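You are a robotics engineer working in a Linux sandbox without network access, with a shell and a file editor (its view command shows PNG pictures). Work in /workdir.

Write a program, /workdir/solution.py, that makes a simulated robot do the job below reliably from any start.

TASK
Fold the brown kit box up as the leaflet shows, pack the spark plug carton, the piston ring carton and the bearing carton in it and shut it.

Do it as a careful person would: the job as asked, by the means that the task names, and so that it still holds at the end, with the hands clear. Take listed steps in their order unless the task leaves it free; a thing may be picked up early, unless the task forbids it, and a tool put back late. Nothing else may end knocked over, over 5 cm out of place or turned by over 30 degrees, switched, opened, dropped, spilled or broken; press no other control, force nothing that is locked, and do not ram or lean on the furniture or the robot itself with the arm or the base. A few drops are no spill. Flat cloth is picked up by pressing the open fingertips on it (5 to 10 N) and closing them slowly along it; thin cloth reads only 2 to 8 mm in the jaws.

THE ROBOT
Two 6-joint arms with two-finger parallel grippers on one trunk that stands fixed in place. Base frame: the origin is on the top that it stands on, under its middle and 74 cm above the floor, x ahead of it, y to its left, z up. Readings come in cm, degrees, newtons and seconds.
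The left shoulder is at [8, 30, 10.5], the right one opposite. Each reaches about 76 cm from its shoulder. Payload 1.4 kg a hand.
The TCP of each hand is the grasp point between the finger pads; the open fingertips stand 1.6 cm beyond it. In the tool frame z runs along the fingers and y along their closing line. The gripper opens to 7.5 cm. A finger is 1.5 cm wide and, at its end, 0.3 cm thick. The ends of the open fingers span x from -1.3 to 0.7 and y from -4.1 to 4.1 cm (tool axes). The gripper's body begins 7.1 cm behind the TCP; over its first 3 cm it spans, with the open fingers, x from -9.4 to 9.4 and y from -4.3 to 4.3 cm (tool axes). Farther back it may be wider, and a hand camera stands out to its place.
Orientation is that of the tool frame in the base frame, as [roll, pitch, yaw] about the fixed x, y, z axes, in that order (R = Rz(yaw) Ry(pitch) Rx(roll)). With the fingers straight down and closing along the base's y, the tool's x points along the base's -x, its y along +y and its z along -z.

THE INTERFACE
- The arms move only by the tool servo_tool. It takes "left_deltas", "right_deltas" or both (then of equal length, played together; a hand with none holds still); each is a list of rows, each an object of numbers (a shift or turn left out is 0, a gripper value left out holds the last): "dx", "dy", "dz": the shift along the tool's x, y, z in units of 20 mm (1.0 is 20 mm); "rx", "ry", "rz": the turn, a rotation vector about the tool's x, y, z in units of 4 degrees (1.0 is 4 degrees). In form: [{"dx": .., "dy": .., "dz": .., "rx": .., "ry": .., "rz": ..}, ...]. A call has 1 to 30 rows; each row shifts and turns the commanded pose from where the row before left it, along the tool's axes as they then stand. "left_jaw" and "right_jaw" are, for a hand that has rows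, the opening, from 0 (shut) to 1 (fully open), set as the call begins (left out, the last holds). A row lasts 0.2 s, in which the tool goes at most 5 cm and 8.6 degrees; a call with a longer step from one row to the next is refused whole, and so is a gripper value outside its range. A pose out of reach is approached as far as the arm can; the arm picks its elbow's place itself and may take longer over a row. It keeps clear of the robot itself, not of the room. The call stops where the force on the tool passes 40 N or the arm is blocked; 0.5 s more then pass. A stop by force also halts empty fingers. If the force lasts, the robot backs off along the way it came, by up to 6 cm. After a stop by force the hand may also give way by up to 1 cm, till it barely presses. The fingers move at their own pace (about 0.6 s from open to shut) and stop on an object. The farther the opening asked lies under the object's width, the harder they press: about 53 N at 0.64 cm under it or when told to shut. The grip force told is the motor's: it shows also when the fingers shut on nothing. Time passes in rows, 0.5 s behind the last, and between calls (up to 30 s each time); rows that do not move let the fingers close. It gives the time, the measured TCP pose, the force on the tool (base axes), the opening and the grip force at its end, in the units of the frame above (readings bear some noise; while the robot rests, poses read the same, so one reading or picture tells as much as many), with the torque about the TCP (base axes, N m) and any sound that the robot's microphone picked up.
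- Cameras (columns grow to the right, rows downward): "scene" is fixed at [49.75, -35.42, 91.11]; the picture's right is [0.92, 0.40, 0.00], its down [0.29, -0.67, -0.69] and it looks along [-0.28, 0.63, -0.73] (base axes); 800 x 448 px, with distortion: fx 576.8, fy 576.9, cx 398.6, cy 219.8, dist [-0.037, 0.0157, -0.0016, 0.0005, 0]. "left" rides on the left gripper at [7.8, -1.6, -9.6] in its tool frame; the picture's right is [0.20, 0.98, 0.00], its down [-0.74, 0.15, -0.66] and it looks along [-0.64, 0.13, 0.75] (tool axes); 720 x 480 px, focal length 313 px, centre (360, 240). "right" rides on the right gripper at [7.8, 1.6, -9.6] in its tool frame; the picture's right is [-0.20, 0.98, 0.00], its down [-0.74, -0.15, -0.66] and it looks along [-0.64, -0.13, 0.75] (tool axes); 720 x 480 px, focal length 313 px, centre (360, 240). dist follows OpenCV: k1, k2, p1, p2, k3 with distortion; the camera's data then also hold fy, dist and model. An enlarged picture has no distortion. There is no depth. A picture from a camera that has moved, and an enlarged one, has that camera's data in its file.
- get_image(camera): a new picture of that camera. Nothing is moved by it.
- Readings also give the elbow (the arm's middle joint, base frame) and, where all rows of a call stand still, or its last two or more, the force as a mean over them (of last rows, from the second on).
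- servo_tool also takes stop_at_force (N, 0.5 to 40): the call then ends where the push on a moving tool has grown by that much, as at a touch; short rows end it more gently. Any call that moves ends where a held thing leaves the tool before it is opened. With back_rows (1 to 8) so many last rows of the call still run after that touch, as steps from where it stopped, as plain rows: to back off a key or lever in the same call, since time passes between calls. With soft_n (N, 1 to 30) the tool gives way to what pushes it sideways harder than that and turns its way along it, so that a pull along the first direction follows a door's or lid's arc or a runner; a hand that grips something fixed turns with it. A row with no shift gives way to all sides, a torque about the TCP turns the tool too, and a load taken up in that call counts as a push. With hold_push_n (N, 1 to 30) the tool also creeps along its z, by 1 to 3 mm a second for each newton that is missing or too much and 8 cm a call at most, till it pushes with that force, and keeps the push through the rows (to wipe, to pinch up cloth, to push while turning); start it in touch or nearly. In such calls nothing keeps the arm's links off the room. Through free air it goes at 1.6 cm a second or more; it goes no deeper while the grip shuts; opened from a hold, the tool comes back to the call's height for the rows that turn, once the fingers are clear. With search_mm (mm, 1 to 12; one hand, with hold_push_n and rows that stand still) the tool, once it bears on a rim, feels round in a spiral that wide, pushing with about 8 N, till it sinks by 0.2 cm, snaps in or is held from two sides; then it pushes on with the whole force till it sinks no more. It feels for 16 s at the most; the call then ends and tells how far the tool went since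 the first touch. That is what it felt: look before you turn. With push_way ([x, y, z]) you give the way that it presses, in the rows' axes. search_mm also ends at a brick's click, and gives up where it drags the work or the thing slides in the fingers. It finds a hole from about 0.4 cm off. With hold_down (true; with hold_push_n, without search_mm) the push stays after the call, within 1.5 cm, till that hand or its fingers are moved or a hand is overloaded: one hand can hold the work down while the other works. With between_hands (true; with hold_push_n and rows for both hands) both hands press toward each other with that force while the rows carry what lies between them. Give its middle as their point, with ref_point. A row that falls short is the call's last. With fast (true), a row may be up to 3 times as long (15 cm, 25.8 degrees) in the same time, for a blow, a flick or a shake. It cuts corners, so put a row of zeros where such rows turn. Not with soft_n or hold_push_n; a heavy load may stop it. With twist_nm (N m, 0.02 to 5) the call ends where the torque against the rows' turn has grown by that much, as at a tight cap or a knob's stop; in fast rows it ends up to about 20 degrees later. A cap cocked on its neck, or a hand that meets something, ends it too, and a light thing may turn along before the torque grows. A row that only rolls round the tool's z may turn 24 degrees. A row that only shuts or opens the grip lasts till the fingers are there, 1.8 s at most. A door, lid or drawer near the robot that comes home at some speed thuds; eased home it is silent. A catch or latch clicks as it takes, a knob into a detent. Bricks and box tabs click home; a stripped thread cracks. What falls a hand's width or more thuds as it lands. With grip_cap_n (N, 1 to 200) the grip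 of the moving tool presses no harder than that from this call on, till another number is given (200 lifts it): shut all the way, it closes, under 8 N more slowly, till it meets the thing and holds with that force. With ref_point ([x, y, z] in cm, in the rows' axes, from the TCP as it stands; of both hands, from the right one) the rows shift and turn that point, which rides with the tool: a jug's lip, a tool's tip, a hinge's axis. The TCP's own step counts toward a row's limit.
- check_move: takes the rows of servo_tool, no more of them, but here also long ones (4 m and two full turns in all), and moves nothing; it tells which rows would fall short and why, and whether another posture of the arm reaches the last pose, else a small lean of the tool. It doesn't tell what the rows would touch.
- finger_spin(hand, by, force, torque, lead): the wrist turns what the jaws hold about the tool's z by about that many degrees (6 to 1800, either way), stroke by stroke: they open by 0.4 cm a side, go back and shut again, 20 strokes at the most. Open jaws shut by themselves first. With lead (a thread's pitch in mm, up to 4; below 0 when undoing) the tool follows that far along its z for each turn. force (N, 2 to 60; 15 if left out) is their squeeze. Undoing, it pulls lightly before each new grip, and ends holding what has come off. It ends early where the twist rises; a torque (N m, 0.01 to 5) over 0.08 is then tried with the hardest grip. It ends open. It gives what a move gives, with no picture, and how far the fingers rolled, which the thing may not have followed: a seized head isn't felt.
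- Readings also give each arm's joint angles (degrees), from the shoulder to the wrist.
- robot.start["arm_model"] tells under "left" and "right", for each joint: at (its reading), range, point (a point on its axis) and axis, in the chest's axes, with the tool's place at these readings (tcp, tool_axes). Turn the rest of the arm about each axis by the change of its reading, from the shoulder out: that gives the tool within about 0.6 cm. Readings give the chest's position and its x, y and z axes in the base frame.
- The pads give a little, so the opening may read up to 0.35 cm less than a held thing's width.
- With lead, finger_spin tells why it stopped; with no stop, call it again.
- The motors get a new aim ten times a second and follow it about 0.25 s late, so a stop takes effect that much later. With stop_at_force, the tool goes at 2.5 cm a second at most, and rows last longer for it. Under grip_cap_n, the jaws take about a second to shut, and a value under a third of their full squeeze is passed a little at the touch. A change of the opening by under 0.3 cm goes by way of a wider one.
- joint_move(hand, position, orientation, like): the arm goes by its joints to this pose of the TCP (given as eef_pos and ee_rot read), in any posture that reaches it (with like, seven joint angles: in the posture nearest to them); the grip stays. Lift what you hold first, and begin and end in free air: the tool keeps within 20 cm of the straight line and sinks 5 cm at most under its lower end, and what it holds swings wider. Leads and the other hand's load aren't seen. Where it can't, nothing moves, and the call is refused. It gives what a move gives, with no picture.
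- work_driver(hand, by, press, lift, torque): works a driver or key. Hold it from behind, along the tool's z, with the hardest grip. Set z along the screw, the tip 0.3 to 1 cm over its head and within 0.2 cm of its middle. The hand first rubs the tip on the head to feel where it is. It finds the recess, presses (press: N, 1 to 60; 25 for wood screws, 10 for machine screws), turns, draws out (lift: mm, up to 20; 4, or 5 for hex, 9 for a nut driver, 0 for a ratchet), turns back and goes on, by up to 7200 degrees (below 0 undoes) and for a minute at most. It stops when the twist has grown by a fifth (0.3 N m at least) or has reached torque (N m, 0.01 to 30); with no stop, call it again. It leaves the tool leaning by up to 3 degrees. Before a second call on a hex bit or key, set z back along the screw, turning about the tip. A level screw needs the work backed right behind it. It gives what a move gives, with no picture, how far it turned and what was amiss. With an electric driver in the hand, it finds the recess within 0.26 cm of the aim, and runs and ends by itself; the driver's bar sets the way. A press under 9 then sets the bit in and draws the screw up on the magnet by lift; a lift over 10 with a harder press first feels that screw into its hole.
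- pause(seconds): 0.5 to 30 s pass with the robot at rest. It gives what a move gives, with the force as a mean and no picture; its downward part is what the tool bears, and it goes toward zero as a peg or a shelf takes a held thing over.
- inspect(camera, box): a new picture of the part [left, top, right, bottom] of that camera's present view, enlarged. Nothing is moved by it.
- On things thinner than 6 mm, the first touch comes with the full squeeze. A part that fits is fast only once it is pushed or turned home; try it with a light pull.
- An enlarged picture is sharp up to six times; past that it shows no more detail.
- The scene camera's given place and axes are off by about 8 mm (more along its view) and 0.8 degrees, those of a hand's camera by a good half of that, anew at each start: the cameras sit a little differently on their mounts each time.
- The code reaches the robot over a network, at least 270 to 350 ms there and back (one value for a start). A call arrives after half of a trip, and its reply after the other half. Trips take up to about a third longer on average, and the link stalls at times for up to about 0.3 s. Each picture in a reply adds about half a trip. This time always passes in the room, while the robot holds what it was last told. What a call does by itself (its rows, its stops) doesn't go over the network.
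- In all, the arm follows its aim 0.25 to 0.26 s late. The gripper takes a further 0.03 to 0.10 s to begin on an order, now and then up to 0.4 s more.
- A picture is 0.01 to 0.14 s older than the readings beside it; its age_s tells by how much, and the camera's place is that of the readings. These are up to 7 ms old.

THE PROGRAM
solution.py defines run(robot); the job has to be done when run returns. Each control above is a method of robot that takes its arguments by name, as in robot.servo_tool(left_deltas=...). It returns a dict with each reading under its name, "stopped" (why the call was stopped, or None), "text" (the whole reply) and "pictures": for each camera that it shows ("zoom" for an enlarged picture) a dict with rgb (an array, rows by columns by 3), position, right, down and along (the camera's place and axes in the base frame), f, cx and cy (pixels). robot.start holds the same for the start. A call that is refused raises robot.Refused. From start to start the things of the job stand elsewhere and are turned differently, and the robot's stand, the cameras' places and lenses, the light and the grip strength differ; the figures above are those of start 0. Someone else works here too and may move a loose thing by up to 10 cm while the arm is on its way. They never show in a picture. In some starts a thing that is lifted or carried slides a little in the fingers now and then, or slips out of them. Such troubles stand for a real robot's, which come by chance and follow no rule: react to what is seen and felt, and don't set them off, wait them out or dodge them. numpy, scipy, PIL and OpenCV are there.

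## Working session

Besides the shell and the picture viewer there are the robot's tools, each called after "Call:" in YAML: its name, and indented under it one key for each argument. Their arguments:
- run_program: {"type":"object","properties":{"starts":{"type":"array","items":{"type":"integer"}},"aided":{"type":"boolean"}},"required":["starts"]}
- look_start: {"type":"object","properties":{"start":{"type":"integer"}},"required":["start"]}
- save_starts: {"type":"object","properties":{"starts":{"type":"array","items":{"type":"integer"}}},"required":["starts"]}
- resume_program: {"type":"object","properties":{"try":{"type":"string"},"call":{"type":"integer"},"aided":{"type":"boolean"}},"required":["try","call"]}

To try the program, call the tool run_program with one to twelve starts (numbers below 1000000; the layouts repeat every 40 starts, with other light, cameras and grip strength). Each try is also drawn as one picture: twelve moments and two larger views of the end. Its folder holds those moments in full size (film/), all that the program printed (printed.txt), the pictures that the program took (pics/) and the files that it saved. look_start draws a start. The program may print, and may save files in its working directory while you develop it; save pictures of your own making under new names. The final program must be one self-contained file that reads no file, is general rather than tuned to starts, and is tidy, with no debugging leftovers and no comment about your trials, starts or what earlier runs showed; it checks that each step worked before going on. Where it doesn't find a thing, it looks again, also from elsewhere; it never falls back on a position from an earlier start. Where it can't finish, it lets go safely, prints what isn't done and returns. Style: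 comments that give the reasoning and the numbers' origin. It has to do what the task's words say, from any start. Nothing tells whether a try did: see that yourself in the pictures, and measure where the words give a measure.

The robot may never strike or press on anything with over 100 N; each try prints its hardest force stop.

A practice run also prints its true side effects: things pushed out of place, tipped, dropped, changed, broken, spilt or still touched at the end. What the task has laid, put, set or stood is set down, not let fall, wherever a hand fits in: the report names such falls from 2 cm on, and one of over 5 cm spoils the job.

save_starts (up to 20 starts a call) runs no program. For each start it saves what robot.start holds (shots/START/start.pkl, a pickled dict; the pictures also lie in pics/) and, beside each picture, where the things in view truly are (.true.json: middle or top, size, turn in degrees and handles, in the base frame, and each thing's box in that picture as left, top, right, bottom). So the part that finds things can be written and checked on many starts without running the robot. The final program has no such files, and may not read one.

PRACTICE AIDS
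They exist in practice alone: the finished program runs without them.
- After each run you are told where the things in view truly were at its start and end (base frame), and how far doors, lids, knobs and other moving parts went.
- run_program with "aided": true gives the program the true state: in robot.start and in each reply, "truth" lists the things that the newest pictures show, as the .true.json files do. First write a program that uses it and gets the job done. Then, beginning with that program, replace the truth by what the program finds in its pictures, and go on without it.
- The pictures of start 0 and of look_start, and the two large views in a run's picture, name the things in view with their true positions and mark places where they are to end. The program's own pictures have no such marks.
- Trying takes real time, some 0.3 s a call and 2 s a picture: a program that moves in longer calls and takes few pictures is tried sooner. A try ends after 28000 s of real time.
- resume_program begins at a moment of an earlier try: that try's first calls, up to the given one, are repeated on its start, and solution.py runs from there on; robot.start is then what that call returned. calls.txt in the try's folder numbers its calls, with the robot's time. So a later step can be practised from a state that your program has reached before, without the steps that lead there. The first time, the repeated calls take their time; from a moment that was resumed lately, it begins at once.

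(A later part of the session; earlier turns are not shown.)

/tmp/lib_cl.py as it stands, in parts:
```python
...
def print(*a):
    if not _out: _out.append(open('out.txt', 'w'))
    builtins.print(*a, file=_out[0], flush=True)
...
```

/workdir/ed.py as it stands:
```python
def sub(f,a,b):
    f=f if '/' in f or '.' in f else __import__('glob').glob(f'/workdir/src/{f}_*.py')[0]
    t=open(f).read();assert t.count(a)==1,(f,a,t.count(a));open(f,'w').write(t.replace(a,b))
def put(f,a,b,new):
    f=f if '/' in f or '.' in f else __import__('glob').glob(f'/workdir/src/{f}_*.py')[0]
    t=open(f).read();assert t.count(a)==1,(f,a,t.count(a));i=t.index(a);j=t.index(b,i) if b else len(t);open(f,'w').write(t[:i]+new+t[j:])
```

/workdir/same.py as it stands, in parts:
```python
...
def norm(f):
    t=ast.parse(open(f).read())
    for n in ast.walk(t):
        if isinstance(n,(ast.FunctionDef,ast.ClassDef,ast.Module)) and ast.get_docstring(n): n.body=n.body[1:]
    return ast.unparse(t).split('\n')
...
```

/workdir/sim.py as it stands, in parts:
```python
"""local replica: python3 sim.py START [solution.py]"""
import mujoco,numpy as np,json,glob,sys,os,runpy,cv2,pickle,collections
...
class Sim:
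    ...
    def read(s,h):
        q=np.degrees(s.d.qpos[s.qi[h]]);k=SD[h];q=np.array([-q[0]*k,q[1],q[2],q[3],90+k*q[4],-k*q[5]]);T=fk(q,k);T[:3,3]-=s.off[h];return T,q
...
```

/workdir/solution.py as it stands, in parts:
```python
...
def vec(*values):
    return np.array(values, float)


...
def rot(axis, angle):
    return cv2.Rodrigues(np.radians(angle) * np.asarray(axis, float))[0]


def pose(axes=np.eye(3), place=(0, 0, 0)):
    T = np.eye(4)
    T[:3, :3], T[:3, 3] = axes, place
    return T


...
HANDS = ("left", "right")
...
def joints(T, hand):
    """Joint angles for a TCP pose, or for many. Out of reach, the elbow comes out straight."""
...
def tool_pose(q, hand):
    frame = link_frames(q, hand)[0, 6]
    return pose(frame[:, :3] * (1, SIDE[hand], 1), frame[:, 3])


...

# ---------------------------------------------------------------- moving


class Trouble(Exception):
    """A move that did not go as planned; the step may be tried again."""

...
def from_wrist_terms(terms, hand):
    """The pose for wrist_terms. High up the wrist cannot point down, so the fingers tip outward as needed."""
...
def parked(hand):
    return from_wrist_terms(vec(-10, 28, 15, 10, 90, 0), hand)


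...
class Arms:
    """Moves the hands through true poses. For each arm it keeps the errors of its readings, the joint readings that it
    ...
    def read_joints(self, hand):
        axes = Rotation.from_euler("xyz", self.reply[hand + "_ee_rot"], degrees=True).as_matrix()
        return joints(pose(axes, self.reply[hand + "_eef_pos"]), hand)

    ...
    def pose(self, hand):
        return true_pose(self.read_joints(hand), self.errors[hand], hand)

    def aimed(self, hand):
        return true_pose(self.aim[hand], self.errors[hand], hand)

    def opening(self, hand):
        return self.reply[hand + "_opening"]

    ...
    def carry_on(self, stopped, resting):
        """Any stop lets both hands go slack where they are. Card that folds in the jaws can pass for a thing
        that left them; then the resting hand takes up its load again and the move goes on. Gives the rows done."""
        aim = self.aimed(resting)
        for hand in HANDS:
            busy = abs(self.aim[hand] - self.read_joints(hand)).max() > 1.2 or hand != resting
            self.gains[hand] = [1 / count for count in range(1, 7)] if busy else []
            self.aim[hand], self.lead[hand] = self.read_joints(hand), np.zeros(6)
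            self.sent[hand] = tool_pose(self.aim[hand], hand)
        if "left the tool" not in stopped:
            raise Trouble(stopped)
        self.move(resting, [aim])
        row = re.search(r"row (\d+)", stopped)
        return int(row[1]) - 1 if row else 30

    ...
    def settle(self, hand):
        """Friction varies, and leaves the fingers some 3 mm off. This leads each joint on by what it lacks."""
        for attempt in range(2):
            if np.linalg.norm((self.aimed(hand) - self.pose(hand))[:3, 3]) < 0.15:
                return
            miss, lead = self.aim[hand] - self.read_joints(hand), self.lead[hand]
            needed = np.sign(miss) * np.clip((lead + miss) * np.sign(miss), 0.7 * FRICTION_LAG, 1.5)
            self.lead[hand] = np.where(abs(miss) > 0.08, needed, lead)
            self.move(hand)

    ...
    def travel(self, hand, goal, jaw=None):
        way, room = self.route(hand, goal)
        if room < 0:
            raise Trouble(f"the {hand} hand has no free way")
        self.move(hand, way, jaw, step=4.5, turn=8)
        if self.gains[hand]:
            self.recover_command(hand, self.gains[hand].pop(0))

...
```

```bash
cd /workdir && python3 - <<'E'
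from ed import *
sub('c','''# ---------------------------------------------------------------- moving

''','''# ---------------------------------------------------------------- moving

MEAN_GAINS = tuple(1 / count for count in range(1, 7))  # they form the running mean of six readings

''')
sub('c','[1 / count for count in range(1, 7)] if busy','list(MEAN_GAINS) if busy')
sub('c','''    def opening(self, hand):''','''    def off_aim(self, hand):
        return np.linalg.norm((self.aimed(hand) - self.pose(hand))[:3, 3])

    def opening(self, hand):''')
sub('c','''            if np.linalg.norm((self.aimed(hand) - self.pose(hand))[:3, 3]) < 0.15:''','''            if self.off_aim(hand) < 0.15:''')
sub('c','''        if self.gains[hand]:
''','''        if self.off_aim(hand) > 1.2:  # twice what friction leaves, so the robot's command is not the one sent
            self.gains[hand] = list(MEAN_GAINS)
        if self.gains[hand]:
''')
E
./mk final && python3 -m py_compile solution.py && awk 'length>120' solution.py | wc -l
cat > t4.py <<'E'
# mock robot: commanded pose is silently shifted; travel must recover
exec(open('solution.py').read())
class R:
    def __init__(s): s.T={h:parked(h) for h in HANDS}; s.start=s.rep()
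    def rep(s):
        r=dict(text='',stopped=None)
        for h in HANDS: r.update({h+'_eef_pos':s.T[h][:3,3],h+'_ee_rot':Rotation.from_matrix(s.T[h][:3,:3]).as_euler('xyz',degrees=True),h+'_opening':7.5})
        return r
    def servo_tool(s,**k):
        for h in HANDS:
            for w in k.get(h+'_deltas',[]): s.T[h]=s.T[h]@pose(rot([w['rx'],w['ry'],w['rz']],4),2*vec(w['dx'],w['dy'],w['dz']))
        return s.rep()
r=R();a=Arms(r); r.T['left']=tool_pose(joints(r.T['left'],'left')+(0,-5,-1.8,-1,0,0),'left')
for t in ((30,30,12,5,80,20),(0,28,14,5,100,-30),(30,30,12,5,80,20)):
    a.travel('left',from_wrist_terms(vec(*t),'left')); print(round(a.off_aim('left'),2),len(a.gains['left']))
E
python3 t4.py; mkdir -p old/src19 && cp src/*.py old/src19/ && cp solution.py old/final_071.py
```

```text
0
2.18 5
0.81 4
0.25 3
```

Call:
run_program:
  starts: [271,276,311,241,243,245,249,252,255,257,261,269]

```text
start 271: the program ran to its end; ended at 2123 s after 842 calls; force stops 2, the hardest at 40 N; side effects: none; picture: runs/071_start271/film.png
truly, at the start (base frame, cm): brown kit box middle [22.4, -48.8, 0.2], turned 144.0 degrees; spark plug carton middle [16.1, 5.1, 1.5], turned 16.0 degrees; brown kit box inside top [22.3, -48.9, 0.3], turned 144.0 degrees; piston ring carton middle [18.3, -2.4, 1.3], turned 16.0 degrees; bearing carton middle [20.6, -10.5, 1.4], turned 16.0 degrees; brown kit box inner wall middle [31.5, -36.2, 0.2], turned to 0.0 degrees (shut 90.0, open 0.0); brown kit box wall top middle [29.8, -38.6, 0.2], turned to -0.0 degrees (shut 90.0, open 0.0); brown kit box front wall middle [28.1, -41.0, 0.2], turned to -0.0 degrees (shut 90.0, open 0.0); brown kit box left front ear middle [37.6, -48.0, 0.2], turned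 to -0.0 degrees (shut 90.0, open 0.0); brown kit box right front ear middle [18.5, -34.2, 0.2], turned to -0.0 degrees (shut 90.0, open 0.0); brown kit box left side middle [32.0, -55.7, 0.2], turned to -0.0 degrees (shut 90.0, open 0.0); brown kit box right side middle [12.9, -41.9, 0.2], turned to -0.0 degrees (shut 90.0, open 0.0); spares tray middle [18.4, -2.8, 0.5], turned 16.0 degrees; brown kit box back wall middle [16.8, -56.6, 0.2], turned to -0.0 degrees (shut 90.0, open 0.0); brown kit box left back ear middle [26.4, -63.4, 0.2], turned to 0.0 degrees (shut 90.0, open 0.0); brown kit box right back ear middle [7.3, -49.6, 0.2], turned to 0.0 degrees (shut 90.0, open 0.0)
truly, at the end (base frame, cm): brown kit box middle [35.4, -21.8, 0.2], turned -144.0 degrees; brown kit box inside top [35.5, -21.9, 0.3], turned -144.0 degrees; brown kit box right lid wing middle [28.8, -27.3, 3.1], turned to 91.5 degrees (shut 90.0, open 0.0); brown kit box right side middle [28.1, -27.2, 2.8], turned to 91.3 degrees (shut 90.0, open 0.0); brown kit box back wall middle [39.6, -27.4, 2.8], turned to 87.8 degrees (shut 90.0, open 0.0); brown kit box lid middle [35.9, -22.3, 5.1], turned to 95.1 degrees (shut 90.0, open 0.0); brown kit box wall top middle [31.5, -16.5, 5.4], turned to 91.5 degrees (shut 90.0, open 0.0); brown kit box inner wall middle [31.7, -16.8, 2.8], turned to 88.1 degrees (shut 90.0, open 0.0); brown kit box front wall middle [31.3, -16.2, 2.8], turned to 89.5 degrees (shut 90.0, open 0.0); brown kit box left lid wing middle [42.7, -17.1, 3.1], turned to 93.2 degrees (shut 90.0, open 0.0); brown kit box left side middle [42.8, -16.4, 2.8], turned to 91.3 degrees (shut 90.0, open 0.0); spares tray middle [17.5, -2.6, 0.5], turned 16.0 degrees
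truly, parts that move: brown kit box inner wall turns from 90 (shut) to 0 (open) degrees: 0 at the start, -0.5 to 110.7 on the way, 88.1 at the end; brown kit box wall top turns from 90 (shut) to 0 (open) degrees: -0 at the start, -0.1 to 102.8 on the way, 91.5 at the end; brown kit box front wall turns from 90 (shut) to 0 (open) degrees: -0 at the start, -0.3 to 90.6 on the way, 89.5 at the end; brown kit box left front ear turns from 90 (shut) to 0 (open) degrees: -0 at the start, -42.7 to 161.5 on the way, 89.6 at the end; brown kit box right front ear turns from 90 (shut) to 0 (open) degrees: -0 at the start, -47.3 to 167.2 on the way, 89.6 at the end; brown kit box left side turns from 90 (shut) to 0 (open) degrees: -0 at the start, -0 to 152.1 on the way, 91.3 at the end; brown kit box right side turns from 90 (shut) to 0 (open) degrees: -0 at the start, -0 to 153.3 on the way, 91.3 at the end; brown kit box back wall turns from 90 (shut) to 0 (open) degrees: -0 at the start, -1 to 90.5 on the way, 87.8 at the end
Backing off: stopped in row 25 (right hand): the force on the tool passed its limit at 40 N (the readings are from after the stop); the commanded pose is now the measured one
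Backing off: stopped in row 5 (left hand): the force on the tool passed its limit at 40 N (the readings are from after the stop); the commanded pose is now the measured one

start 276: the program ran to its end; ended at 2064 s after 773 calls; force stops 0; side effects: kit tray was pushed out of place; picture: runs/071_start276/film.png
truly, at the start (base frame, cm): brown kit box middle [22.0, -19.8, 0.2], turned 95.0 degrees; spark plug carton middle [26.0, 17.0, 1.5], turned 6.0 degrees; brown kit box inside top [21.8, -19.9, 0.3], turned 95.0 degrees; piston ring carton middle [26.9, 9.2, 1.3], turned 6.0 degrees; bearing carton middle [27.8, 0.9, 1.4], turned 6.0 degrees; brown kit box left front ear middle [32.5, -30.8, 0.2], turned to -0.0 degrees (shut 90.0, open 0.0); brown kit box inner wall middle [37.5, -18.5, 0.2], turned to -0.0 degrees (shut 90.0, open 0.0); brown kit box wall top middle [34.5, -18.8, 0.2], turned to -0.0 degrees (shut 90.0, open 0.0); brown kit box front wall middle [31.6, -19.0, 0.2], turned to -0.0 degrees (shut 90.0, open 0.0); brown kit box left side middle [23.0, -31.6, 0.2], turned to -0.0 degrees (shut 90.0, open 0.0); spares tray middle [26.9, 8.8, 0.5], turned 6.0 degrees; brown kit box right front ear middle [30.5, -7.3, 0.2], turned to -0.0 degrees (shut 90.0, open 0.0); brown kit box left back ear middle [13.6, -32.4, 0.2], turned to 0.0 degrees (shut 90.0, open 0.0); brown kit box right side middle [21.0, -8.1, 0.2], turned to -0.0 degrees (shut 90.0, open 0.0); brown kit box back wall middle [12.5, -20.7, 0.2], turned to -0.0 degrees (shut 90.0, open 0.0); brown kit box right back ear middle [11.5, -8.9, 0.2], turned to 0.0 degrees (shut 90.0, open 0.0)
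truly, at the end (base frame, cm): brown kit box middle [27.1, -0.6, 0.2], turned -174.0 degrees; spark plug carton middle [27.1, -4.3, 1.4], turned 3.0 degrees; brown kit box inside top [27.1, -0.7, 0.3], turned -174.0 degrees; piston ring carton middle [30.9, -0.1, 1.2], turned 94.0 degrees; bearing carton middle [23.6, -0.6, 1.3], turned -83.0 degrees; spares tray middle [29.2, 30.6, 0.5], turned 89.0 degrees; brown kit box lid flap middle [28.4, -12.5, 17.5], turned to 57.6 degrees (shut 90.0, open 0.0); brown kit box lid middle [28.4, -12.9, 9.7], turned to 41.1 degrees (shut 90.0, open 0.0); brown kit box left lid wing middle [36.8, -10.1, 10.4], turned to 92.5 degrees (shut 90.0, open 0.0); brown kit box right lid wing middle [19.1, -12.1, 10.4], turned to 75.7 degrees (shut 90.0, open 0.0); brown kit box back wall middle [28.0, -9.6, 1.8], turned to 37.5 degrees (shut 90.0, open 0.0); brown kit box left front ear middle [32.7, 7.3, 3.0], turned to 77.5 degrees (shut 90.0, open 0.0); brown kit box left back ear middle [34.1, -6.5, 3.0], turned to 88.9 degrees (shut 90.0, open 0.0); brown kit box right back ear middle [21.4, -7.9, 3.0], turned to 88.7 degrees (shut 90.0, open 0.0); brown kit box left side middle [36.3, 0.4, 2.8], turned to 86.3 degrees (shut 90.0, open 0.0); brown kit box right side middle [17.8, -1.6, 2.8], turned to 86.3 degrees (shut 90.0, open 0.0)
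truly, parts that move: brown kit box left front ear turns from 90 (shut) to 0 (open) degrees: -0 at the start, -44.2 to 160.8 on the way, 77.5 at the end; brown kit box inner wall turns from 90 (shut) to 0 (open) degrees: -0 at the start, -0.4 to 106.3 on the way, 57.8 at the end; brown kit box wall top turns from 90 (shut) to 0 (open) degrees: -0 at the start, -0.8 to 105.3 on the way, 60.8 at the end; brown kit box front wall turns from 90 (shut) to 0 (open) degrees: -0 at the start, -0.2 to 90.6 on the way, 26.8 at the end; brown kit box left side turns from 90 (shut) to 0 (open) degrees: -0 at the start, -0 to 152.4 on the way, 86.3 at the end; brown kit box right front ear turns from 90 (shut) to 0 (open) degrees: -0 at the start, -51.1 to 158.4 on the way, 77.5 at the end; brown kit box left back ear turns from 90 (shut) to 0 (open) degrees: 0 at the start, -44.6 to 165.1 on the way, 88.9 at the end; brown kit box right side turns from 90 (shut) to 0 (open) degrees: -0 at the start, -0 to 154.3 on the way, 86.3 at the end
Backing off: the box is no longer where it was
Stopped: the box is not to be seen. Not done: put the tray back.

start 311: the program ran to its end; ended at 2066 s after 775 calls; force stops 1, the hardest at 40 N; side effects: none; picture: runs/071_start311/film.png
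truly, at the start (base frame, cm): brown kit box middle [22.4, -48.8, 0.2], turned 144.0 degrees; spark plug carton middle [16.1, 5.1, 1.5], turned 16.0 degrees; brown kit box inside top [22.3, -48.9, 0.3], turned 144.0 degrees; piston ring carton middle [18.3, -2.4, 1.3], turned 16.0 degrees; bearing carton middle [20.6, -10.5, 1.4], turned 16.0 degrees; brown kit box inner wall middle [31.5, -36.2, 0.2], turned to 0.0 degrees (shut 90.0, open 0.0); brown kit box wall top middle [29.8, -38.6, 0.2], turned to -0.0 degrees (shut 90.0, open 0.0); brown kit box front wall middle [28.1, -41.0, 0.2], turned to -0.0 degrees (shut 90.0, open 0.0); brown kit box left front ear middle [37.6, -48.0, 0.2], turned to -0.0 degrees (shut 90.0, open 0.0); brown kit box right front ear middle [18.5, -34.2, 0.2], turned to -0.0 degrees (shut 90.0, open 0.0); brown kit box left side middle [32.0, -55.7, 0.2], turned to -0.0 degrees (shut 90.0, open 0.0); brown kit box right side middle [12.9, -41.9, 0.2], turned to -0.0 degrees (shut 90.0, open 0.0); spares tray middle [18.4, -2.8, 0.5], turned 16.0 degrees; brown kit box back wall middle [16.8, -56.6, 0.2], turned to -0.0 degrees (shut 90.0, open 0.0); brown kit box left back ear middle [26.4, -63.4, 0.2], turned to 0.0 degrees (shut 90.0, open 0.0); brown kit box right back ear middle [7.3, -49.6, 0.2], turned to 0.0 degrees (shut 90.0, open 0.0)
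truly, at the end (base frame, cm): brown kit box inside top [36.7, -21.8, 0.3], turned -139.0 degrees; brown kit box right lid wing middle [30.3, -27.7, 3.1], turned to 91.7 degrees (shut 90.0, open 0.0); brown kit box right side middle [29.7, -27.6, 2.8], turned to 91.3 degrees (shut 90.0, open 0.0); brown kit box lid middle [37.0, -22.2, 5.1], turned to 95.1 degrees (shut 90.0, open 0.0); brown kit box back wall middle [41.1, -27.0, 2.8], turned to 87.8 degrees (shut 90.0, open 0.0); brown kit box wall top middle [32.3, -16.7, 5.5], turned to 89.2 degrees (shut 90.0, open 0.0); brown kit box lid flap middle [32.8, -17.3, 2.6], turned to 84.6 degrees (shut 90.0, open 0.0); brown kit box inner wall middle [32.5, -17.0, 2.9], turned to 90.1 degrees (shut 90.0, open 0.0); brown kit box front wall middle [32.1, -16.4, 2.8], turned to 89.5 degrees (shut 90.0, open 0.0); brown kit box left side middle [43.5, -15.7, 2.8], turned to 89.8 degrees (shut 90.0, open 0.0); spares tray middle [18.8, -2.6, 0.5], turned 18.0 degrees
truly, parts that move: brown kit box inner wall turns from 90 (shut) to 0 (open) degrees: 0 at the start, -0.1 to 111.1 on the way, 90.1 at the end; brown kit box wall top turns from 90 (shut) to 0 (open) degrees: -0 at the start, -0.1 to 97.8 on the way, 89.2 at the end; brown kit box front wall turns from 90 (shut) to 0 (open) degrees: -0 at the start, -0.2 to 90.7 on the way, 89.5 at the end; brown kit box left front ear turns from 90 (shut) to 0 (open) degrees: -0 at the start, -45 to 164.6 on the way, 89.6 at the end; brown kit box right front ear turns from 90 (shut) to 0 (open) degrees: -0 at the start, -51.2 to 157.8 on the way, 89.6 at the end; brown kit box left side turns from 90 (shut) to 0 (open) degrees: -0 at the start, -0 to 152.6 on the way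, 89.8 at the end; brown kit box right side turns from 90 (shut) to 0 (open) degrees: -0 at the start, -0.1 to 154.3 on the way, 91.3 at the end; brown kit box back wall turns from 90 (shut) to 0 (open) degrees: -0 at the start, -1 to 90.6 on the way, 87.8 at the end
Backing off: stopped in row 11 (left hand): the force on the tool passed its limit at 40 N (the readings are from after the stop); the commanded pose is now the measured one

start 241: the program ran to its end; ended at 1973 s after 761 calls; force stops 0; side effects: none; picture: runs/071_start241/film.png
truly, at the start (base frame, cm): brown kit box middle [16.3, -6.7, 0.2], turned 103.0 degrees; spark plug carton middle [27.7, 22.8, 1.5], turned -151.0 degrees; brown kit box inside top [16.1, -6.8, 0.3], turned 103.0 degrees; piston ring carton middle [24.0, 29.7, 1.3], turned -151.0 degrees; bearing carton middle [19.9, 37.0, 1.4], turned -151.0 degrees; spares tray middle [23.8, 30.0, 0.5], turned -151.0 degrees; brown kit box left front ear middle [28.3, -16.0, 0.2], turned to -0.0 degrees (shut 90.0, open 0.0); brown kit box left side middle [19.0, -18.2, 0.2], turned to -0.0 degrees (shut 90.0, open 0.0); brown kit box inner wall middle [31.3, -3.1, 0.2], turned to -0.0 degrees (shut 90.0, open 0.0); brown kit box right front ear middle [22.7, 7.0, 0.2], turned to -0.0 degrees (shut 90.0, open 0.0); brown kit box wall top middle [28.5, -3.8, 0.2], turned to -0.0 degrees (shut 90.0, open 0.0); brown kit box front wall middle [25.6, -4.5, 0.2], turned to -0.0 degrees (shut 90.0, open 0.0); brown kit box left back ear middle [9.8, -20.4, 0.2], turned to 0.0 degrees (shut 90.0, open 0.0); brown kit box right side middle [13.5, 4.8, 0.2], turned to -0.0 degrees (shut 90.0, open 0.0); brown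 kit box back wall middle [6.9, -9.0, 0.2], turned to -0.0 degrees (shut 90.0, open 0.0); brown kit box left lid wing middle [0.3, -21.5, 0.2], turned to 0.0 degrees (shut 90.0, open 0.0)
truly, at the end (base frame, cm): spares tray middle [23.3, 28.9, 0.5], turned -150.0 degrees; brown kit box wall top middle [27.4, 8.5, 5.5], turned to 87.9 degrees (shut 90.0, open 0.0); brown kit box front wall middle [27.3, 8.8, 2.8], turned to 89.5 degrees (shut 90.0, open 0.0); brown kit box back wall middle [30.9, -4.7, 2.8], turned to 87.8 degrees (shut 90.0, open 0.0); brown kit box left side middle [37.9, 4.5, 2.8], turned to 91.4 degrees (shut 90.0, open 0.0); brown kit box lid middle [29.3, 1.4, 5.2], turned to 94.3 degrees (shut 90.0, open 0.0); brown kit box right side middle [20.3, -0.3, 2.8], turned to 91.3 degrees (shut 90.0, open 0.0)
truly, parts that move: brown kit box left front ear turns from 90 (shut) to 0 (open) degrees: -0 at the start, -43 to 165.6 on the way, 89.6 at the end; brown kit box left side turns from 90 (shut) to 0 (open) degrees: -0 at the start, -0 to 152.3 on the way, 91.4 at the end; brown kit box inner wall turns from 90 (shut) to 0 (open) degrees: -0 at the start, -0.1 to 110.3 on the way, 91.3 at the end; brown kit box right front ear turns from 90 (shut) to 0 (open) degrees: -0 at the start, -50.5 to 164.4 on the way, 89.6 at the end; brown kit box wall top turns from 90 (shut) to 0 (open) degrees: -0 at the start, -0.9 to 97.2 on the way, 87.9 at the end; brown kit box front wall turns from 90 (shut) to 0 (open) degrees: -0 at the start, -0.2 to 90.8 on the way, 89.5 at the end; brown kit box left back ear turns from 90 (shut) to 0 (open) degrees: 0 at the start, -43.3 to 168.1 on the way, 90.7 at the end; brown kit box right side turns from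 90 (shut) to 0 (open) degrees: -0 at the start, -0 to 154.2 on the way, 91.3 at the end
Backing off: the box is no longer where it was

start 243: the program ran to its end; ended at 1962 s after 750 calls; force stops 1, the hardest at 40 N; side effects: none; picture: runs/071_start243/film.png
truly, at the start (base frame, cm): brown kit box middle [21.0, -16.5, 0.2], turned 85.0 degrees; spark plug carton middle [20.4, 11.2, 1.5], turned 97.0 degrees; brown kit box inside top [20.9, -16.5, 0.3], turned 85.0 degrees; piston ring carton middle [28.2, 12.1, 1.3], turned 97.0 degrees; bearing carton middle [36.5, 13.1, 1.4], turned 97.0 degrees; brown kit box left front ear middle [29.5, -29.1, 0.2], turned to -0.0 degrees (shut 90.0, open 0.0); brown kit box inner wall middle [36.5, -17.9, 0.2], turned to -0.0 degrees (shut 90.0, open 0.0); brown kit box wall top middle [33.6, -17.6, 0.2], turned to -0.0 degrees (shut 90.0, open 0.0); brown kit box front wall middle [30.6, -17.4, 0.2], turned to -0.0 degrees (shut 90.0, open 0.0); brown kit box left side middle [20.0, -28.3, 0.2], turned to -0.0 degrees (shut 90.0, open 0.0); spares tray middle [28.6, 12.2, 0.5], turned 97.0 degrees; brown kit box right front ear middle [31.6, -5.6, 0.2], turned to -0.0 degrees (shut 90.0, open 0.0); brown kit box left back ear middle [10.5, -27.4, 0.2], turned to 0.0 degrees (shut 90.0, open 0.0); brown kit box right side middle [22.1, -4.8, 0.2], turned to -0.0 degrees (shut 90.0, open 0.0); brown kit box back wall middle [11.5, -15.7, 0.2], turned to -0.0 degrees (shut 90.0, open 0.0); brown kit box right back ear middle [12.6, -3.9, 0.2], turned to 0.0 degrees (shut 90.0, open 0.0)
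truly, at the end (base frame, cm): brown kit box back wall middle [32.6, -14.2, 2.8], turned to 87.8 degrees (shut 90.0, open 0.0); spares tray middle [28.6, 12.4, 0.5], turned 98.0 degrees; brown kit box lid middle [30.8, -8.2, 5.1], turned to 94.9 degrees (shut 90.0, open 0.0); brown kit box right side middle [21.9, -10.1, 2.8], turned to 91.3 degrees (shut 90.0, open 0.0); brown kit box left side middle [39.3, -4.9, 2.8], turned to 91.4 degrees (shut 90.0, open 0.0); brown kit box wall top middle [28.7, -1.2, 5.4], turned to 93.2 degrees (shut 90.0, open 0.0); brown kit box lid flap middle [29.0, -2.0, 2.6], turned to 84.8 degrees (shut 90.0, open 0.0); brown kit box front wall middle [28.6, -0.8, 2.8], turned to 89.5 degrees (shut 90.0, open 0.0)
truly, parts that move: brown kit box left front ear turns from 90 (shut) to 0 (open) degrees: -0 at the start, -46.3 to 161.8 on the way, 89.6 at the end; brown kit box inner wall turns from 90 (shut) to 0 (open) degrees: -0 at the start, -0.3 to 109.7 on the way, 86 at the end; brown kit box wall top turns from 90 (shut) to 0 (open) degrees: -0 at the start, -0.9 to 107.4 on the way, 93.2 at the end; brown kit box front wall turns from 90 (shut) to 0 (open) degrees: -0 at the start, -0.3 to 90.6 on the way, 89.5 at the end; brown kit box left side turns from 90 (shut) to 0 (open) degrees: -0 at the start, -0 to 153 on the way, 91.4 at the end; brown kit box right front ear turns from 90 (shut) to 0 (open) degrees: -0 at the start, -42.2 to 159 on the way, 89.6 at the end; brown kit box left back ear turns from 90 (shut) to 0 (open) degrees: 0 at the start, -46.7 to 167.2 on the way, 90.8 at the end; brown kit box right side turns from 90 (shut) to 0 (open) degrees: -0 at the start, -0 to 152 on the way, 91.3 at the end
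Backing off: stopped in row 14 (left hand): the force on the tool passed its limit at 40 N (the readings are from after the stop); the commanded pose is now the measured one

start 245: the program ran to its end; ended at 1963 s after 777 calls; force stops 0; side effects: none; picture: runs/071_start245/film.png
truly, at the start (base frame, cm): brown kit box middle [15.1, 3.7, 0.2], turned -75.0 degrees; brown kit box inside top [15.3, 3.7, 0.3], turned -75.0 degrees; piston ring carton middle [28.5, -20.4, 1.3], turned 87.0 degrees; bearing carton middle [36.8, -20.8, 1.4], turned 87.0 degrees; brown kit box left lid wing middle [30.5, 19.0, 0.2], turned to 0.0 degrees (shut 90.0, open 0.0); spares tray middle [28.9, -20.4, 0.5], turned 87.0 degrees; blue work shorts middle [56.6, -30.1, 3.4], its own corners (two of the hem, then the upper outer ends) [[61.2, -31.1, 0.1], [60.3, -18.2, 0.1], [49.9, -18.3, 0.5], [47.3, -33.1, 0.2]], the middle of its top edge [54.6, -22.5, 0.1], 18% lying open; brown kit box lid flap middle [41.4, 10.9, 0.2], turned to 0.0 degrees (shut 90.0, open 0.0); brown kit box lid middle [33.1, 8.6, 0.2], turned to -0.0 degrees (shut 90.0, open 0.0); brown kit box left back ear middle [21.1, 17.6, 0.2], turned to 0.0 degrees (shut 90.0, open 0.0); red work t-shirt middle [56.8, 49.7, 4.4], its own corners (two of the hem, then the upper outer ends) [[66.2, 50.5, 0.4], [55.8, 47.8, 0.2], [64.9, 62.6, 1.2], [63.7, 43.8, 0.1]], the middle of its top edge [45.8, 52.9, 0.4], 12% lying open; box folding leaflet middle [59.2, 9.7, 13.3], turned -92.0 degrees; brown kit box right back ear middle [27.4, -5.2, 0.2], turned to 0.0 degrees (shut 90.0, open 0.0); brown kit box back wall middle [24.4, 6.2, 0.2], turned to -0.0 degrees (shut 90.0, open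 0.0); brown kit box right lid wing middle [36.2, -1.6, 0.2], turned to 0.0 degrees (shut 90.0, open 0.0); brown kit box right side middle [18.3, -7.7, 0.2], turned to -0.0 degrees (shut 90.0, open 0.0)
truly, at the end (base frame, cm): spares tray middle [28.7, -20.8, 0.5], turned 86.0 degrees; blue work shorts middle [56.6, -30.1, 3.4], its own corners (two of the hem, then the upper outer ends) [[61.2, -31.1, 0.1], [60.3, -18.2, 0.1], [49.9, -18.3, 0.5], [47.3, -33.1, 0.2]], the middle of its top edge [54.6, -22.5, 0.1], 18% lying open; brown kit box wall top middle [28.0, -7.5, 5.4], turned to 93.8 degrees (shut 90.0, open 0.0); red work t-shirt middle [56.8, 49.7, 4.4], its own corners (two of the hem, then the upper outer ends) [[66.2, 50.5, 0.4], [55.8, 47.8, 0.2], [64.9, 62.6, 1.2], [63.7, 43.8, 0.1]], the middle of its top edge [45.8, 52.9, 0.4], 12% lying open; brown kit box front wall middle [27.9, -7.8, 2.8], turned to 89.5 degrees (shut 90.0, open 0.0); brown kit box inner wall middle [28.1, -7.1, 2.8], turned to 85.5 degrees (shut 90.0, open 0.0); brown kit box lid flap middle [28.2, -6.7, 2.7], turned to 85.0 degrees (shut 90.0, open 0.0); brown kit box back wall middle [30.9, 5.8, 2.8], turned to 87.8 degrees (shut 90.0, open 0.0); brown kit box right side middle [38.3, -3.0, 2.8], turned to 90.2 degrees (shut 90.0, open 0.0); brown kit box right lid wing middle [37.9, -2.5, 3.2], turned to 92.7 degrees (shut 90.0, open 0.0); brown kit box lid middle [29.6, -0.4, 5.2], turned to 94.7 degrees (shut 90.0, open 0.0); box folding leaflet middle [59.2, 9.7, 13.3], turned -92.0 degrees; brown kit box left lid wing middle [21.1, 1.3, 3.2], turned to 91.4 degrees (shut 90.0, open 0.0); brown kit box left side middle [20.5, 0.9, 2.8], turned to 91.4 degrees (shut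 90.0, open 0.0)
truly, parts that move: brown kit box left lid wing turns from 90 (shut) to 0 (open) degrees: 0 at the start, 0 to 155.6 on the way, 91.4 at the end; brown kit box lid flap turns from 90 (shut) to 0 (open) degrees: 0 at the start, 0 to 122 on the way, 85 at the end; brown kit box lid turns from 90 (shut) to 0 (open) degrees: -0 at the start, -1.4 to 94.7 on the way, 94.7 at the end; brown kit box left back ear turns from 90 (shut) to 0 (open) degrees: 0 at the start, -43.2 to 161.2 on the way, 90.3 at the end; brown kit box right back ear turns from 90 (shut) to 0 (open) degrees: 0 at the start, -46 to 165.9 on the way, 89.9 at the end; brown kit box back wall turns from 90 (shut) to 0 (open) degrees: -0 at the start, -1.6 to 90.6 on the way, 87.8 at the end; brown kit box right lid wing turns from 90 (shut) to 0 (open) degrees: 0 at the start, 0 to 158.2 on the way, 92.7 at the end; brown kit box right side turns from 90 (shut) to 0 (open) degrees: -0 at the start, -0 to 152.8 on the way, 90.2 at the end

start 249: the program ran to its end; ended at 1908 s after 770 calls; force stops 0; side effects: none; picture: runs/071_start249/film.png
truly, at the start (base frame, cm): brown kit box middle [20.2, -5.4, 0.2], turned 58.0 degrees; spark plug carton middle [35.2, 19.0, 1.5], turned -90.0 degrees; brown kit box inside top [20.0, -5.3, 0.3], turned 58.0 degrees; piston ring carton middle [27.4, 19.0, 1.3], turned -90.0 degrees; bearing carton middle [19.0, 19.1, 1.4], turned -90.0 degrees; spares tray middle [27.0, 19.0, 0.5], turned -90.0 degrees; brown kit box inner wall middle [33.4, -13.5, 0.2], turned to -0.0 degrees (shut 90.0, open 0.0); brown kit box wall top middle [30.9, -12.0, 0.2], turned to -0.0 degrees (shut 90.0, open 0.0); brown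 kit box left front ear middle [22.1, -20.4, 0.2], turned to -0.0 degrees (shut 90.0, open 0.0); brown kit box front wall middle [28.3, -10.4, 0.2], turned to -0.0 degrees (shut 90.0, open 0.0); brown kit box right side middle [26.4, 4.7, 0.2], turned to -0.0 degrees (shut 90.0, open 0.0); brown kit box right back ear middle [18.3, 9.6, 0.2], turned to 0.0 degrees (shut 90.0, open 0.0); brown kit box left side middle [14.0, -15.4, 0.2], turned to -0.0 degrees (shut 90.0, open 0.0); brown kit box right front ear middle [34.5, -0.3, 0.2], turned to -0.0 degrees (shut 90.0, open 0.0); brown kit box right lid wing middle [9.7, 13.7, 0.2], turned to 0.0 degrees (shut 90.0, open 0.0); brown kit box left back ear middle [5.9, -10.4, 0.2], turned to 0.0 degrees (shut 90.0, open 0.0)
truly, at the end (base frame, cm): brown kit box middle [30.7, -2.3, 0.2], turned -165.0 degrees; brown kit box inside top [30.7, -2.5, 0.3], turned -165.0 degrees; spares tray middle [27.2, 19.0, 0.5], turned -90.0 degrees; brown kit box back wall middle [32.5, -9.1, 2.8], turned to 87.9 degrees (shut 90.0, open 0.0); brown kit box wall top middle [29.0, 4.0, 5.5], turned to 84.2 degrees (shut 90.0, open 0.0); brown kit box front wall middle [28.9, 4.4, 2.8], turned to 89.5 degrees (shut 90.0, open 0.0); brown kit box inner wall middle [29.1, 3.7, 2.9], turned to 95.0 degrees (shut 90.0, open 0.0); brown kit box lid middle [30.9, -3.0, 5.1], turned to 95.0 degrees (shut 90.0, open 0.0); brown kit box right side middle [21.9, -4.7, 2.8], turned to 91.3 degrees (shut 90.0, open 0.0); brown kit box left side middle [39.5, 0.0, 2.8], turned to 91.4 degrees (shut 90.0, open 0.0)
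truly, parts that move: brown kit box inner wall turns from 90 (shut) to 0 (open) degrees: -0 at the start, -0.1 to 110.4 on the way, 95 at the end; brown kit box wall top turns from 90 (shut) to 0 (open) degrees: -0 at the start, -1 to 96.3 on the way, 84.2 at the end; brown kit box left front ear turns from 90 (shut) to 0 (open) degrees: -0 at the start, -42 to 161.7 on the way, 89.6 at the end; brown kit box front wall turns from 90 (shut) to 0 (open) degrees: -0 at the start, -0.3 to 90.6 on the way, 89.5 at the end; brown kit box right side turns from 90 (shut) to 0 (open) degrees: -0 at the start, -0 to 151.1 on the way, 91.3 at the end; brown kit box right back ear turns from 90 (shut) to 0 (open) degrees: 0 at the start, -39 to 165 on the way, 90.9 at the end; brown kit box left side turns from 90 (shut) to 0 (open) degrees: -0 at the start, -0 to 151.9 on the way, 91.4 at the end; brown kit box right front ear turns from 90 (shut) to 0 (open) degrees: -0 at the start, -38.6 to 161.9 on the way, 89.6 at the end

start 252: the program ran to its end; ended at 1962 s after 759 calls; force stops 0; side effects: none; picture: runs/071_start252/film.png
truly, at the start (base frame, cm): brown kit box middle [25.1, -19.9, 0.2], turned 105.0 degrees; spark plug carton middle [21.0, 11.6, 1.5], turned 104.0 degrees; brown kit box inside top [24.9, -19.9, 0.3], turned 105.0 degrees; piston ring carton middle [28.6, 13.5, 1.3], turned 104.0 degrees; bearing carton middle [36.7, 15.5, 1.4], turned 104.0 degrees; brown kit box left front ear middle [37.3, -28.8, 0.2], turned to -0.0 degrees (shut 90.0, open 0.0); brown kit box left side middle [28.1, -31.3, 0.2], turned to -0.0 degrees (shut 90.0, open 0.0); brown kit box wall top middle [37.2, -16.7, 0.2], turned to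 -0.0 degrees (shut 90.0, open 0.0); brown kit box front wall middle [34.3, -17.4, 0.2], turned to -0.0 degrees (shut 90.0, open 0.0); brown kit box inner wall middle [40.0, -15.9, 0.2], turned to -0.0 degrees (shut 90.0, open 0.0); spares tray middle [29.0, 13.6, 0.5], turned 104.0 degrees; brown kit box left back ear middle [18.9, -33.7, 0.2], turned to 0.0 degrees (shut 90.0, open 0.0); brown kit box right front ear middle [31.2, -6.0, 0.2], turned to -0.0 degrees (shut 90.0, open 0.0); brown kit box back wall middle [15.8, -22.3, 0.2], turned to -0.0 degrees (shut 90.0, open 0.0); brown kit box right side middle [22.0, -8.4, 0.2], turned to -0.0 degrees (shut 90.0, open 0.0); brown kit box left lid wing middle [9.5, -35.0, 0.2], turned to 0.0 degrees (shut 90.0, open 0.0)
truly, at the end (base frame, cm): brown kit box back wall middle [33.0, -13.2, 2.8], turned to 87.9 degrees (shut 90.0, open 0.0); spares tray middle [29.1, 13.2, 0.5], turned 103.0 degrees; brown kit box lid middle [31.0, -7.2, 5.1], turned to 95.0 degrees (shut 90.0, open 0.0); brown kit box right side middle [22.2, -9.4, 2.8], turned to 91.3 degrees (shut 90.0, open 0.0); brown kit box left side middle [39.5, -3.8, 2.8], turned to 91.3 degrees (shut 90.0, open 0.0); brown kit box wall top middle [28.8, -0.3, 5.4], turned to 91.5 degrees (shut 90.0, open 0.0); brown kit box lid flap middle [29.1, -1.1, 2.6], turned to 84.8 degrees (shut 90.0, open 0.0); brown kit box front wall middle [28.7, 0.0, 2.8], turned to 89.5 degrees (shut 90.0, open 0.0)
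truly, parts that move: brown kit box left front ear turns from 90 (shut) to 0 (open) degrees: -0 at the start, -44.5 to 160.1 on the way, 89.6 at the end; brown kit box left side turns from 90 (shut) to 0 (open) degrees: -0 at the start, -0 to 152.5 on the way, 91.3 at the end; brown kit box wall top turns from 90 (shut) to 0 (open) degrees: -0 at the start, -0.2 to 105.4 on the way, 91.5 at the end; brown kit box front wall turns from 90 (shut) to 0 (open) degrees: -0 at the start, -0.2 to 90.8 on the way, 89.5 at the end; brown kit box inner wall turns from 90 (shut) to 0 (open) degrees: -0 at the start, -0.4 to 110.3 on the way, 87.8 at the end; brown kit box left back ear turns from 90 (shut) to 0 (open) degrees: 0 at the start, -44.8 to 169.8 on the way, 91.5 at the end; brown kit box right front ear turns from 90 (shut) to 0 (open) degrees: -0 at the start, -51.5 to 163 on the way, 89.6 at the end; brown kit box back wall turns from 90 (shut) to 0 (open) degrees: -0 at the start, -0.9 to 90.6 on the way, 87.9 at the end

start 255: the program ran to its end; ended at 2022 s after 762 calls; force stops 0; side effects: none; picture: runs/071_start255/film.png
truly, at the start (base frame, cm): brown kit box middle [27.0, -10.2, 0.2], turned 138.0 degrees; spark plug carton middle [29.8, 34.4, 1.5], turned 13.0 degrees; brown kit box inside top [26.8, -10.3, 0.3], turned 138.0 degrees; piston ring carton middle [31.6, 26.9, 1.3], turned 13.0 degrees; bearing carton middle [33.6, 18.7, 1.4], turned 13.0 degrees; spares tray middle [31.7, 26.5, 0.5], turned 13.0 degrees; brown kit box left back ear middle [29.3, -25.2, 0.2], turned to 0.0 degrees (shut 90.0, open 0.0); brown kit box left side middle [35.7, -18.2, 0.2], turned to -0.0 degrees (shut 90.0, open 0.0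); brown kit box left lid wing middle [22.1, -31.4, 0.2], turned to 0.0 degrees (shut 90.0, open 0.0); brown kit box left front ear middle [42.1, -11.1, 0.2], turned to -0.0 degrees (shut 90.0, open 0.0); brown kit box back wall middle [20.5, -17.3, 0.2], turned to -0.0 degrees (shut 90.0, open 0.0); brown kit box lid middle [14.4, -24.0, 0.2], turned to 0.0 degrees (shut 90.0, open 0.0); brown kit box front wall middle [33.4, -3.1, 0.2], turned to -0.0 degrees (shut 90.0, open 0.0); brown kit box inner wall middle [37.4, 1.3, 0.2], turned to 0.0 degrees (shut 90.0, open 0.0); brown kit box wall top middle [35.4, -0.9, 0.2], turned to -0.0 degrees (shut 90.0, open 0.0); brown kit box lid flap middle [8.7, -30.4, 0.2], turned to 0.0 degrees (shut 90.0, open 0.0)
truly, at the end (base frame, cm): spares tray middle [31.6, 27.1, 0.5], turned 16.0 degrees; brown kit box back wall middle [32.8, -7.7, 2.8], turned to 87.8 degrees (shut 90.0, open 0.0); brown kit box wall top middle [28.7, 5.3, 5.5], turned to 89.7 degrees (shut 90.0, open 0.0); brown kit box front wall middle [28.6, 5.6, 2.8], turned to 89.5 degrees (shut 90.0, open 0.0); brown kit box lid flap middle [29.0, 4.5, 2.8], turned to 85.6 degrees (shut 90.0, open 0.0); brown kit box lid middle [30.9, -1.7, 5.2], turned to 94.2 degrees (shut 90.0, open 0.0); brown kit box right side middle [22.0, -3.7, 2.8], turned to 91.3 degrees (shut 90.0, open 0.0); brown kit box left side middle [39.4, 1.7, 2.8], turned to 91.4 degrees (shut 90.0, open 0.0); brown kit box left lid wing middle [39.1, 1.2, 3.2], turned to 92.3 degrees (shut 90.0, open 0.0)
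truly, parts that move: brown kit box left back ear turns from 90 (shut) to 0 (open) degrees: 0 at the start, -44.1 to 161.5 on the way, 90.6 at the end; brown kit box left side turns from 90 (shut) to 0 (open) degrees: -0 at the start, -0 to 152.3 on the way, 91.4 at the end; brown kit box left lid wing turns from 90 (shut) to 0 (open) degrees: 0 at the start, 0 to 157.6 on the way, 92.3 at the end; brown kit box left front ear turns from 90 (shut) to 0 (open) degrees: -0 at the start, -43.8 to 163.9 on the way, 89.6 at the end; brown kit box back wall turns from 90 (shut) to 0 (open) degrees: -0 at the start, -1 to 90.5 on the way, 87.8 at the end; brown kit box lid turns from 90 (shut) to 0 (open) degrees: 0 at the start, -1.4 to 94.3 on the way, 94.2 at the end; brown kit box front wall turns from 90 (shut) to 0 (open) degrees: -0 at the start, -0.2 to 90.6 on the way, 89.5 at the end; brown kit box inner wall turns from 90 (shut) to 0 (open) degrees: 0 at the start, -0.1 to 109.8 on the way, 89.5 at the end

start 257: the program ran to its end; ended at 1962 s after 765 calls; force stops 0; side effects: none; picture: runs/071_start257/film.png
truly, at the start (base frame, cm): brown kit box middle [21.4, -2.4, 0.2], turned -163.0 degrees; spark plug carton middle [35.0, 26.3, 1.5], turned -134.0 degrees; brown kit box inside top [21.5, -2.6, 0.3], turned -163.0 degrees; piston ring carton middle [29.4, 31.7, 1.3], turned -134.0 degrees; bearing carton middle [23.3, 37.6, 1.4], turned -134.0 degrees; spares tray middle [29.1, 32.0, 0.5], turned -134.0 degrees; brown kit box lid flap middle [29.2, -28.5, 0.2], turned to 0.0 degrees (shut 90.0, open 0.0); brown kit box left lid wing middle [37.1, -17.5, 0.2], turned to 0.0 degrees (shut 90.0, open 0.0); brown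 kit box lid middle [26.8, -20.3, 0.2], turned to 0.0 degrees (shut 90.0, open 0.0); brown kit box left front ear middle [30.0, 10.1, 0.2], turned to -0.0 degrees (shut 90.0, open 0.0); brown kit box left back ear middle [35.4, -8.1, 0.2], turned to 0.0 degrees (shut 90.0, open 0.0); brown kit box back wall middle [24.2, -11.6, 0.2], turned to -0.0 degrees (shut 90.0, open 0.0); brown kit box right lid wing middle [16.6, -23.6, 0.2], turned to 0.0 degrees (shut 90.0, open 0.0); brown kit box left side middle [32.7, 1.0, 0.2], turned to -0.0 degrees (shut 90.0, open 0.0); brown kit box wall top middle [17.8, 9.6, 0.2], turned to -0.0 degrees (shut 90.0, open 0.0); brown kit box right back ear middle [12.8, -14.9, 0.2], turned to 0.0 degrees (shut 90.0, open 0.0)
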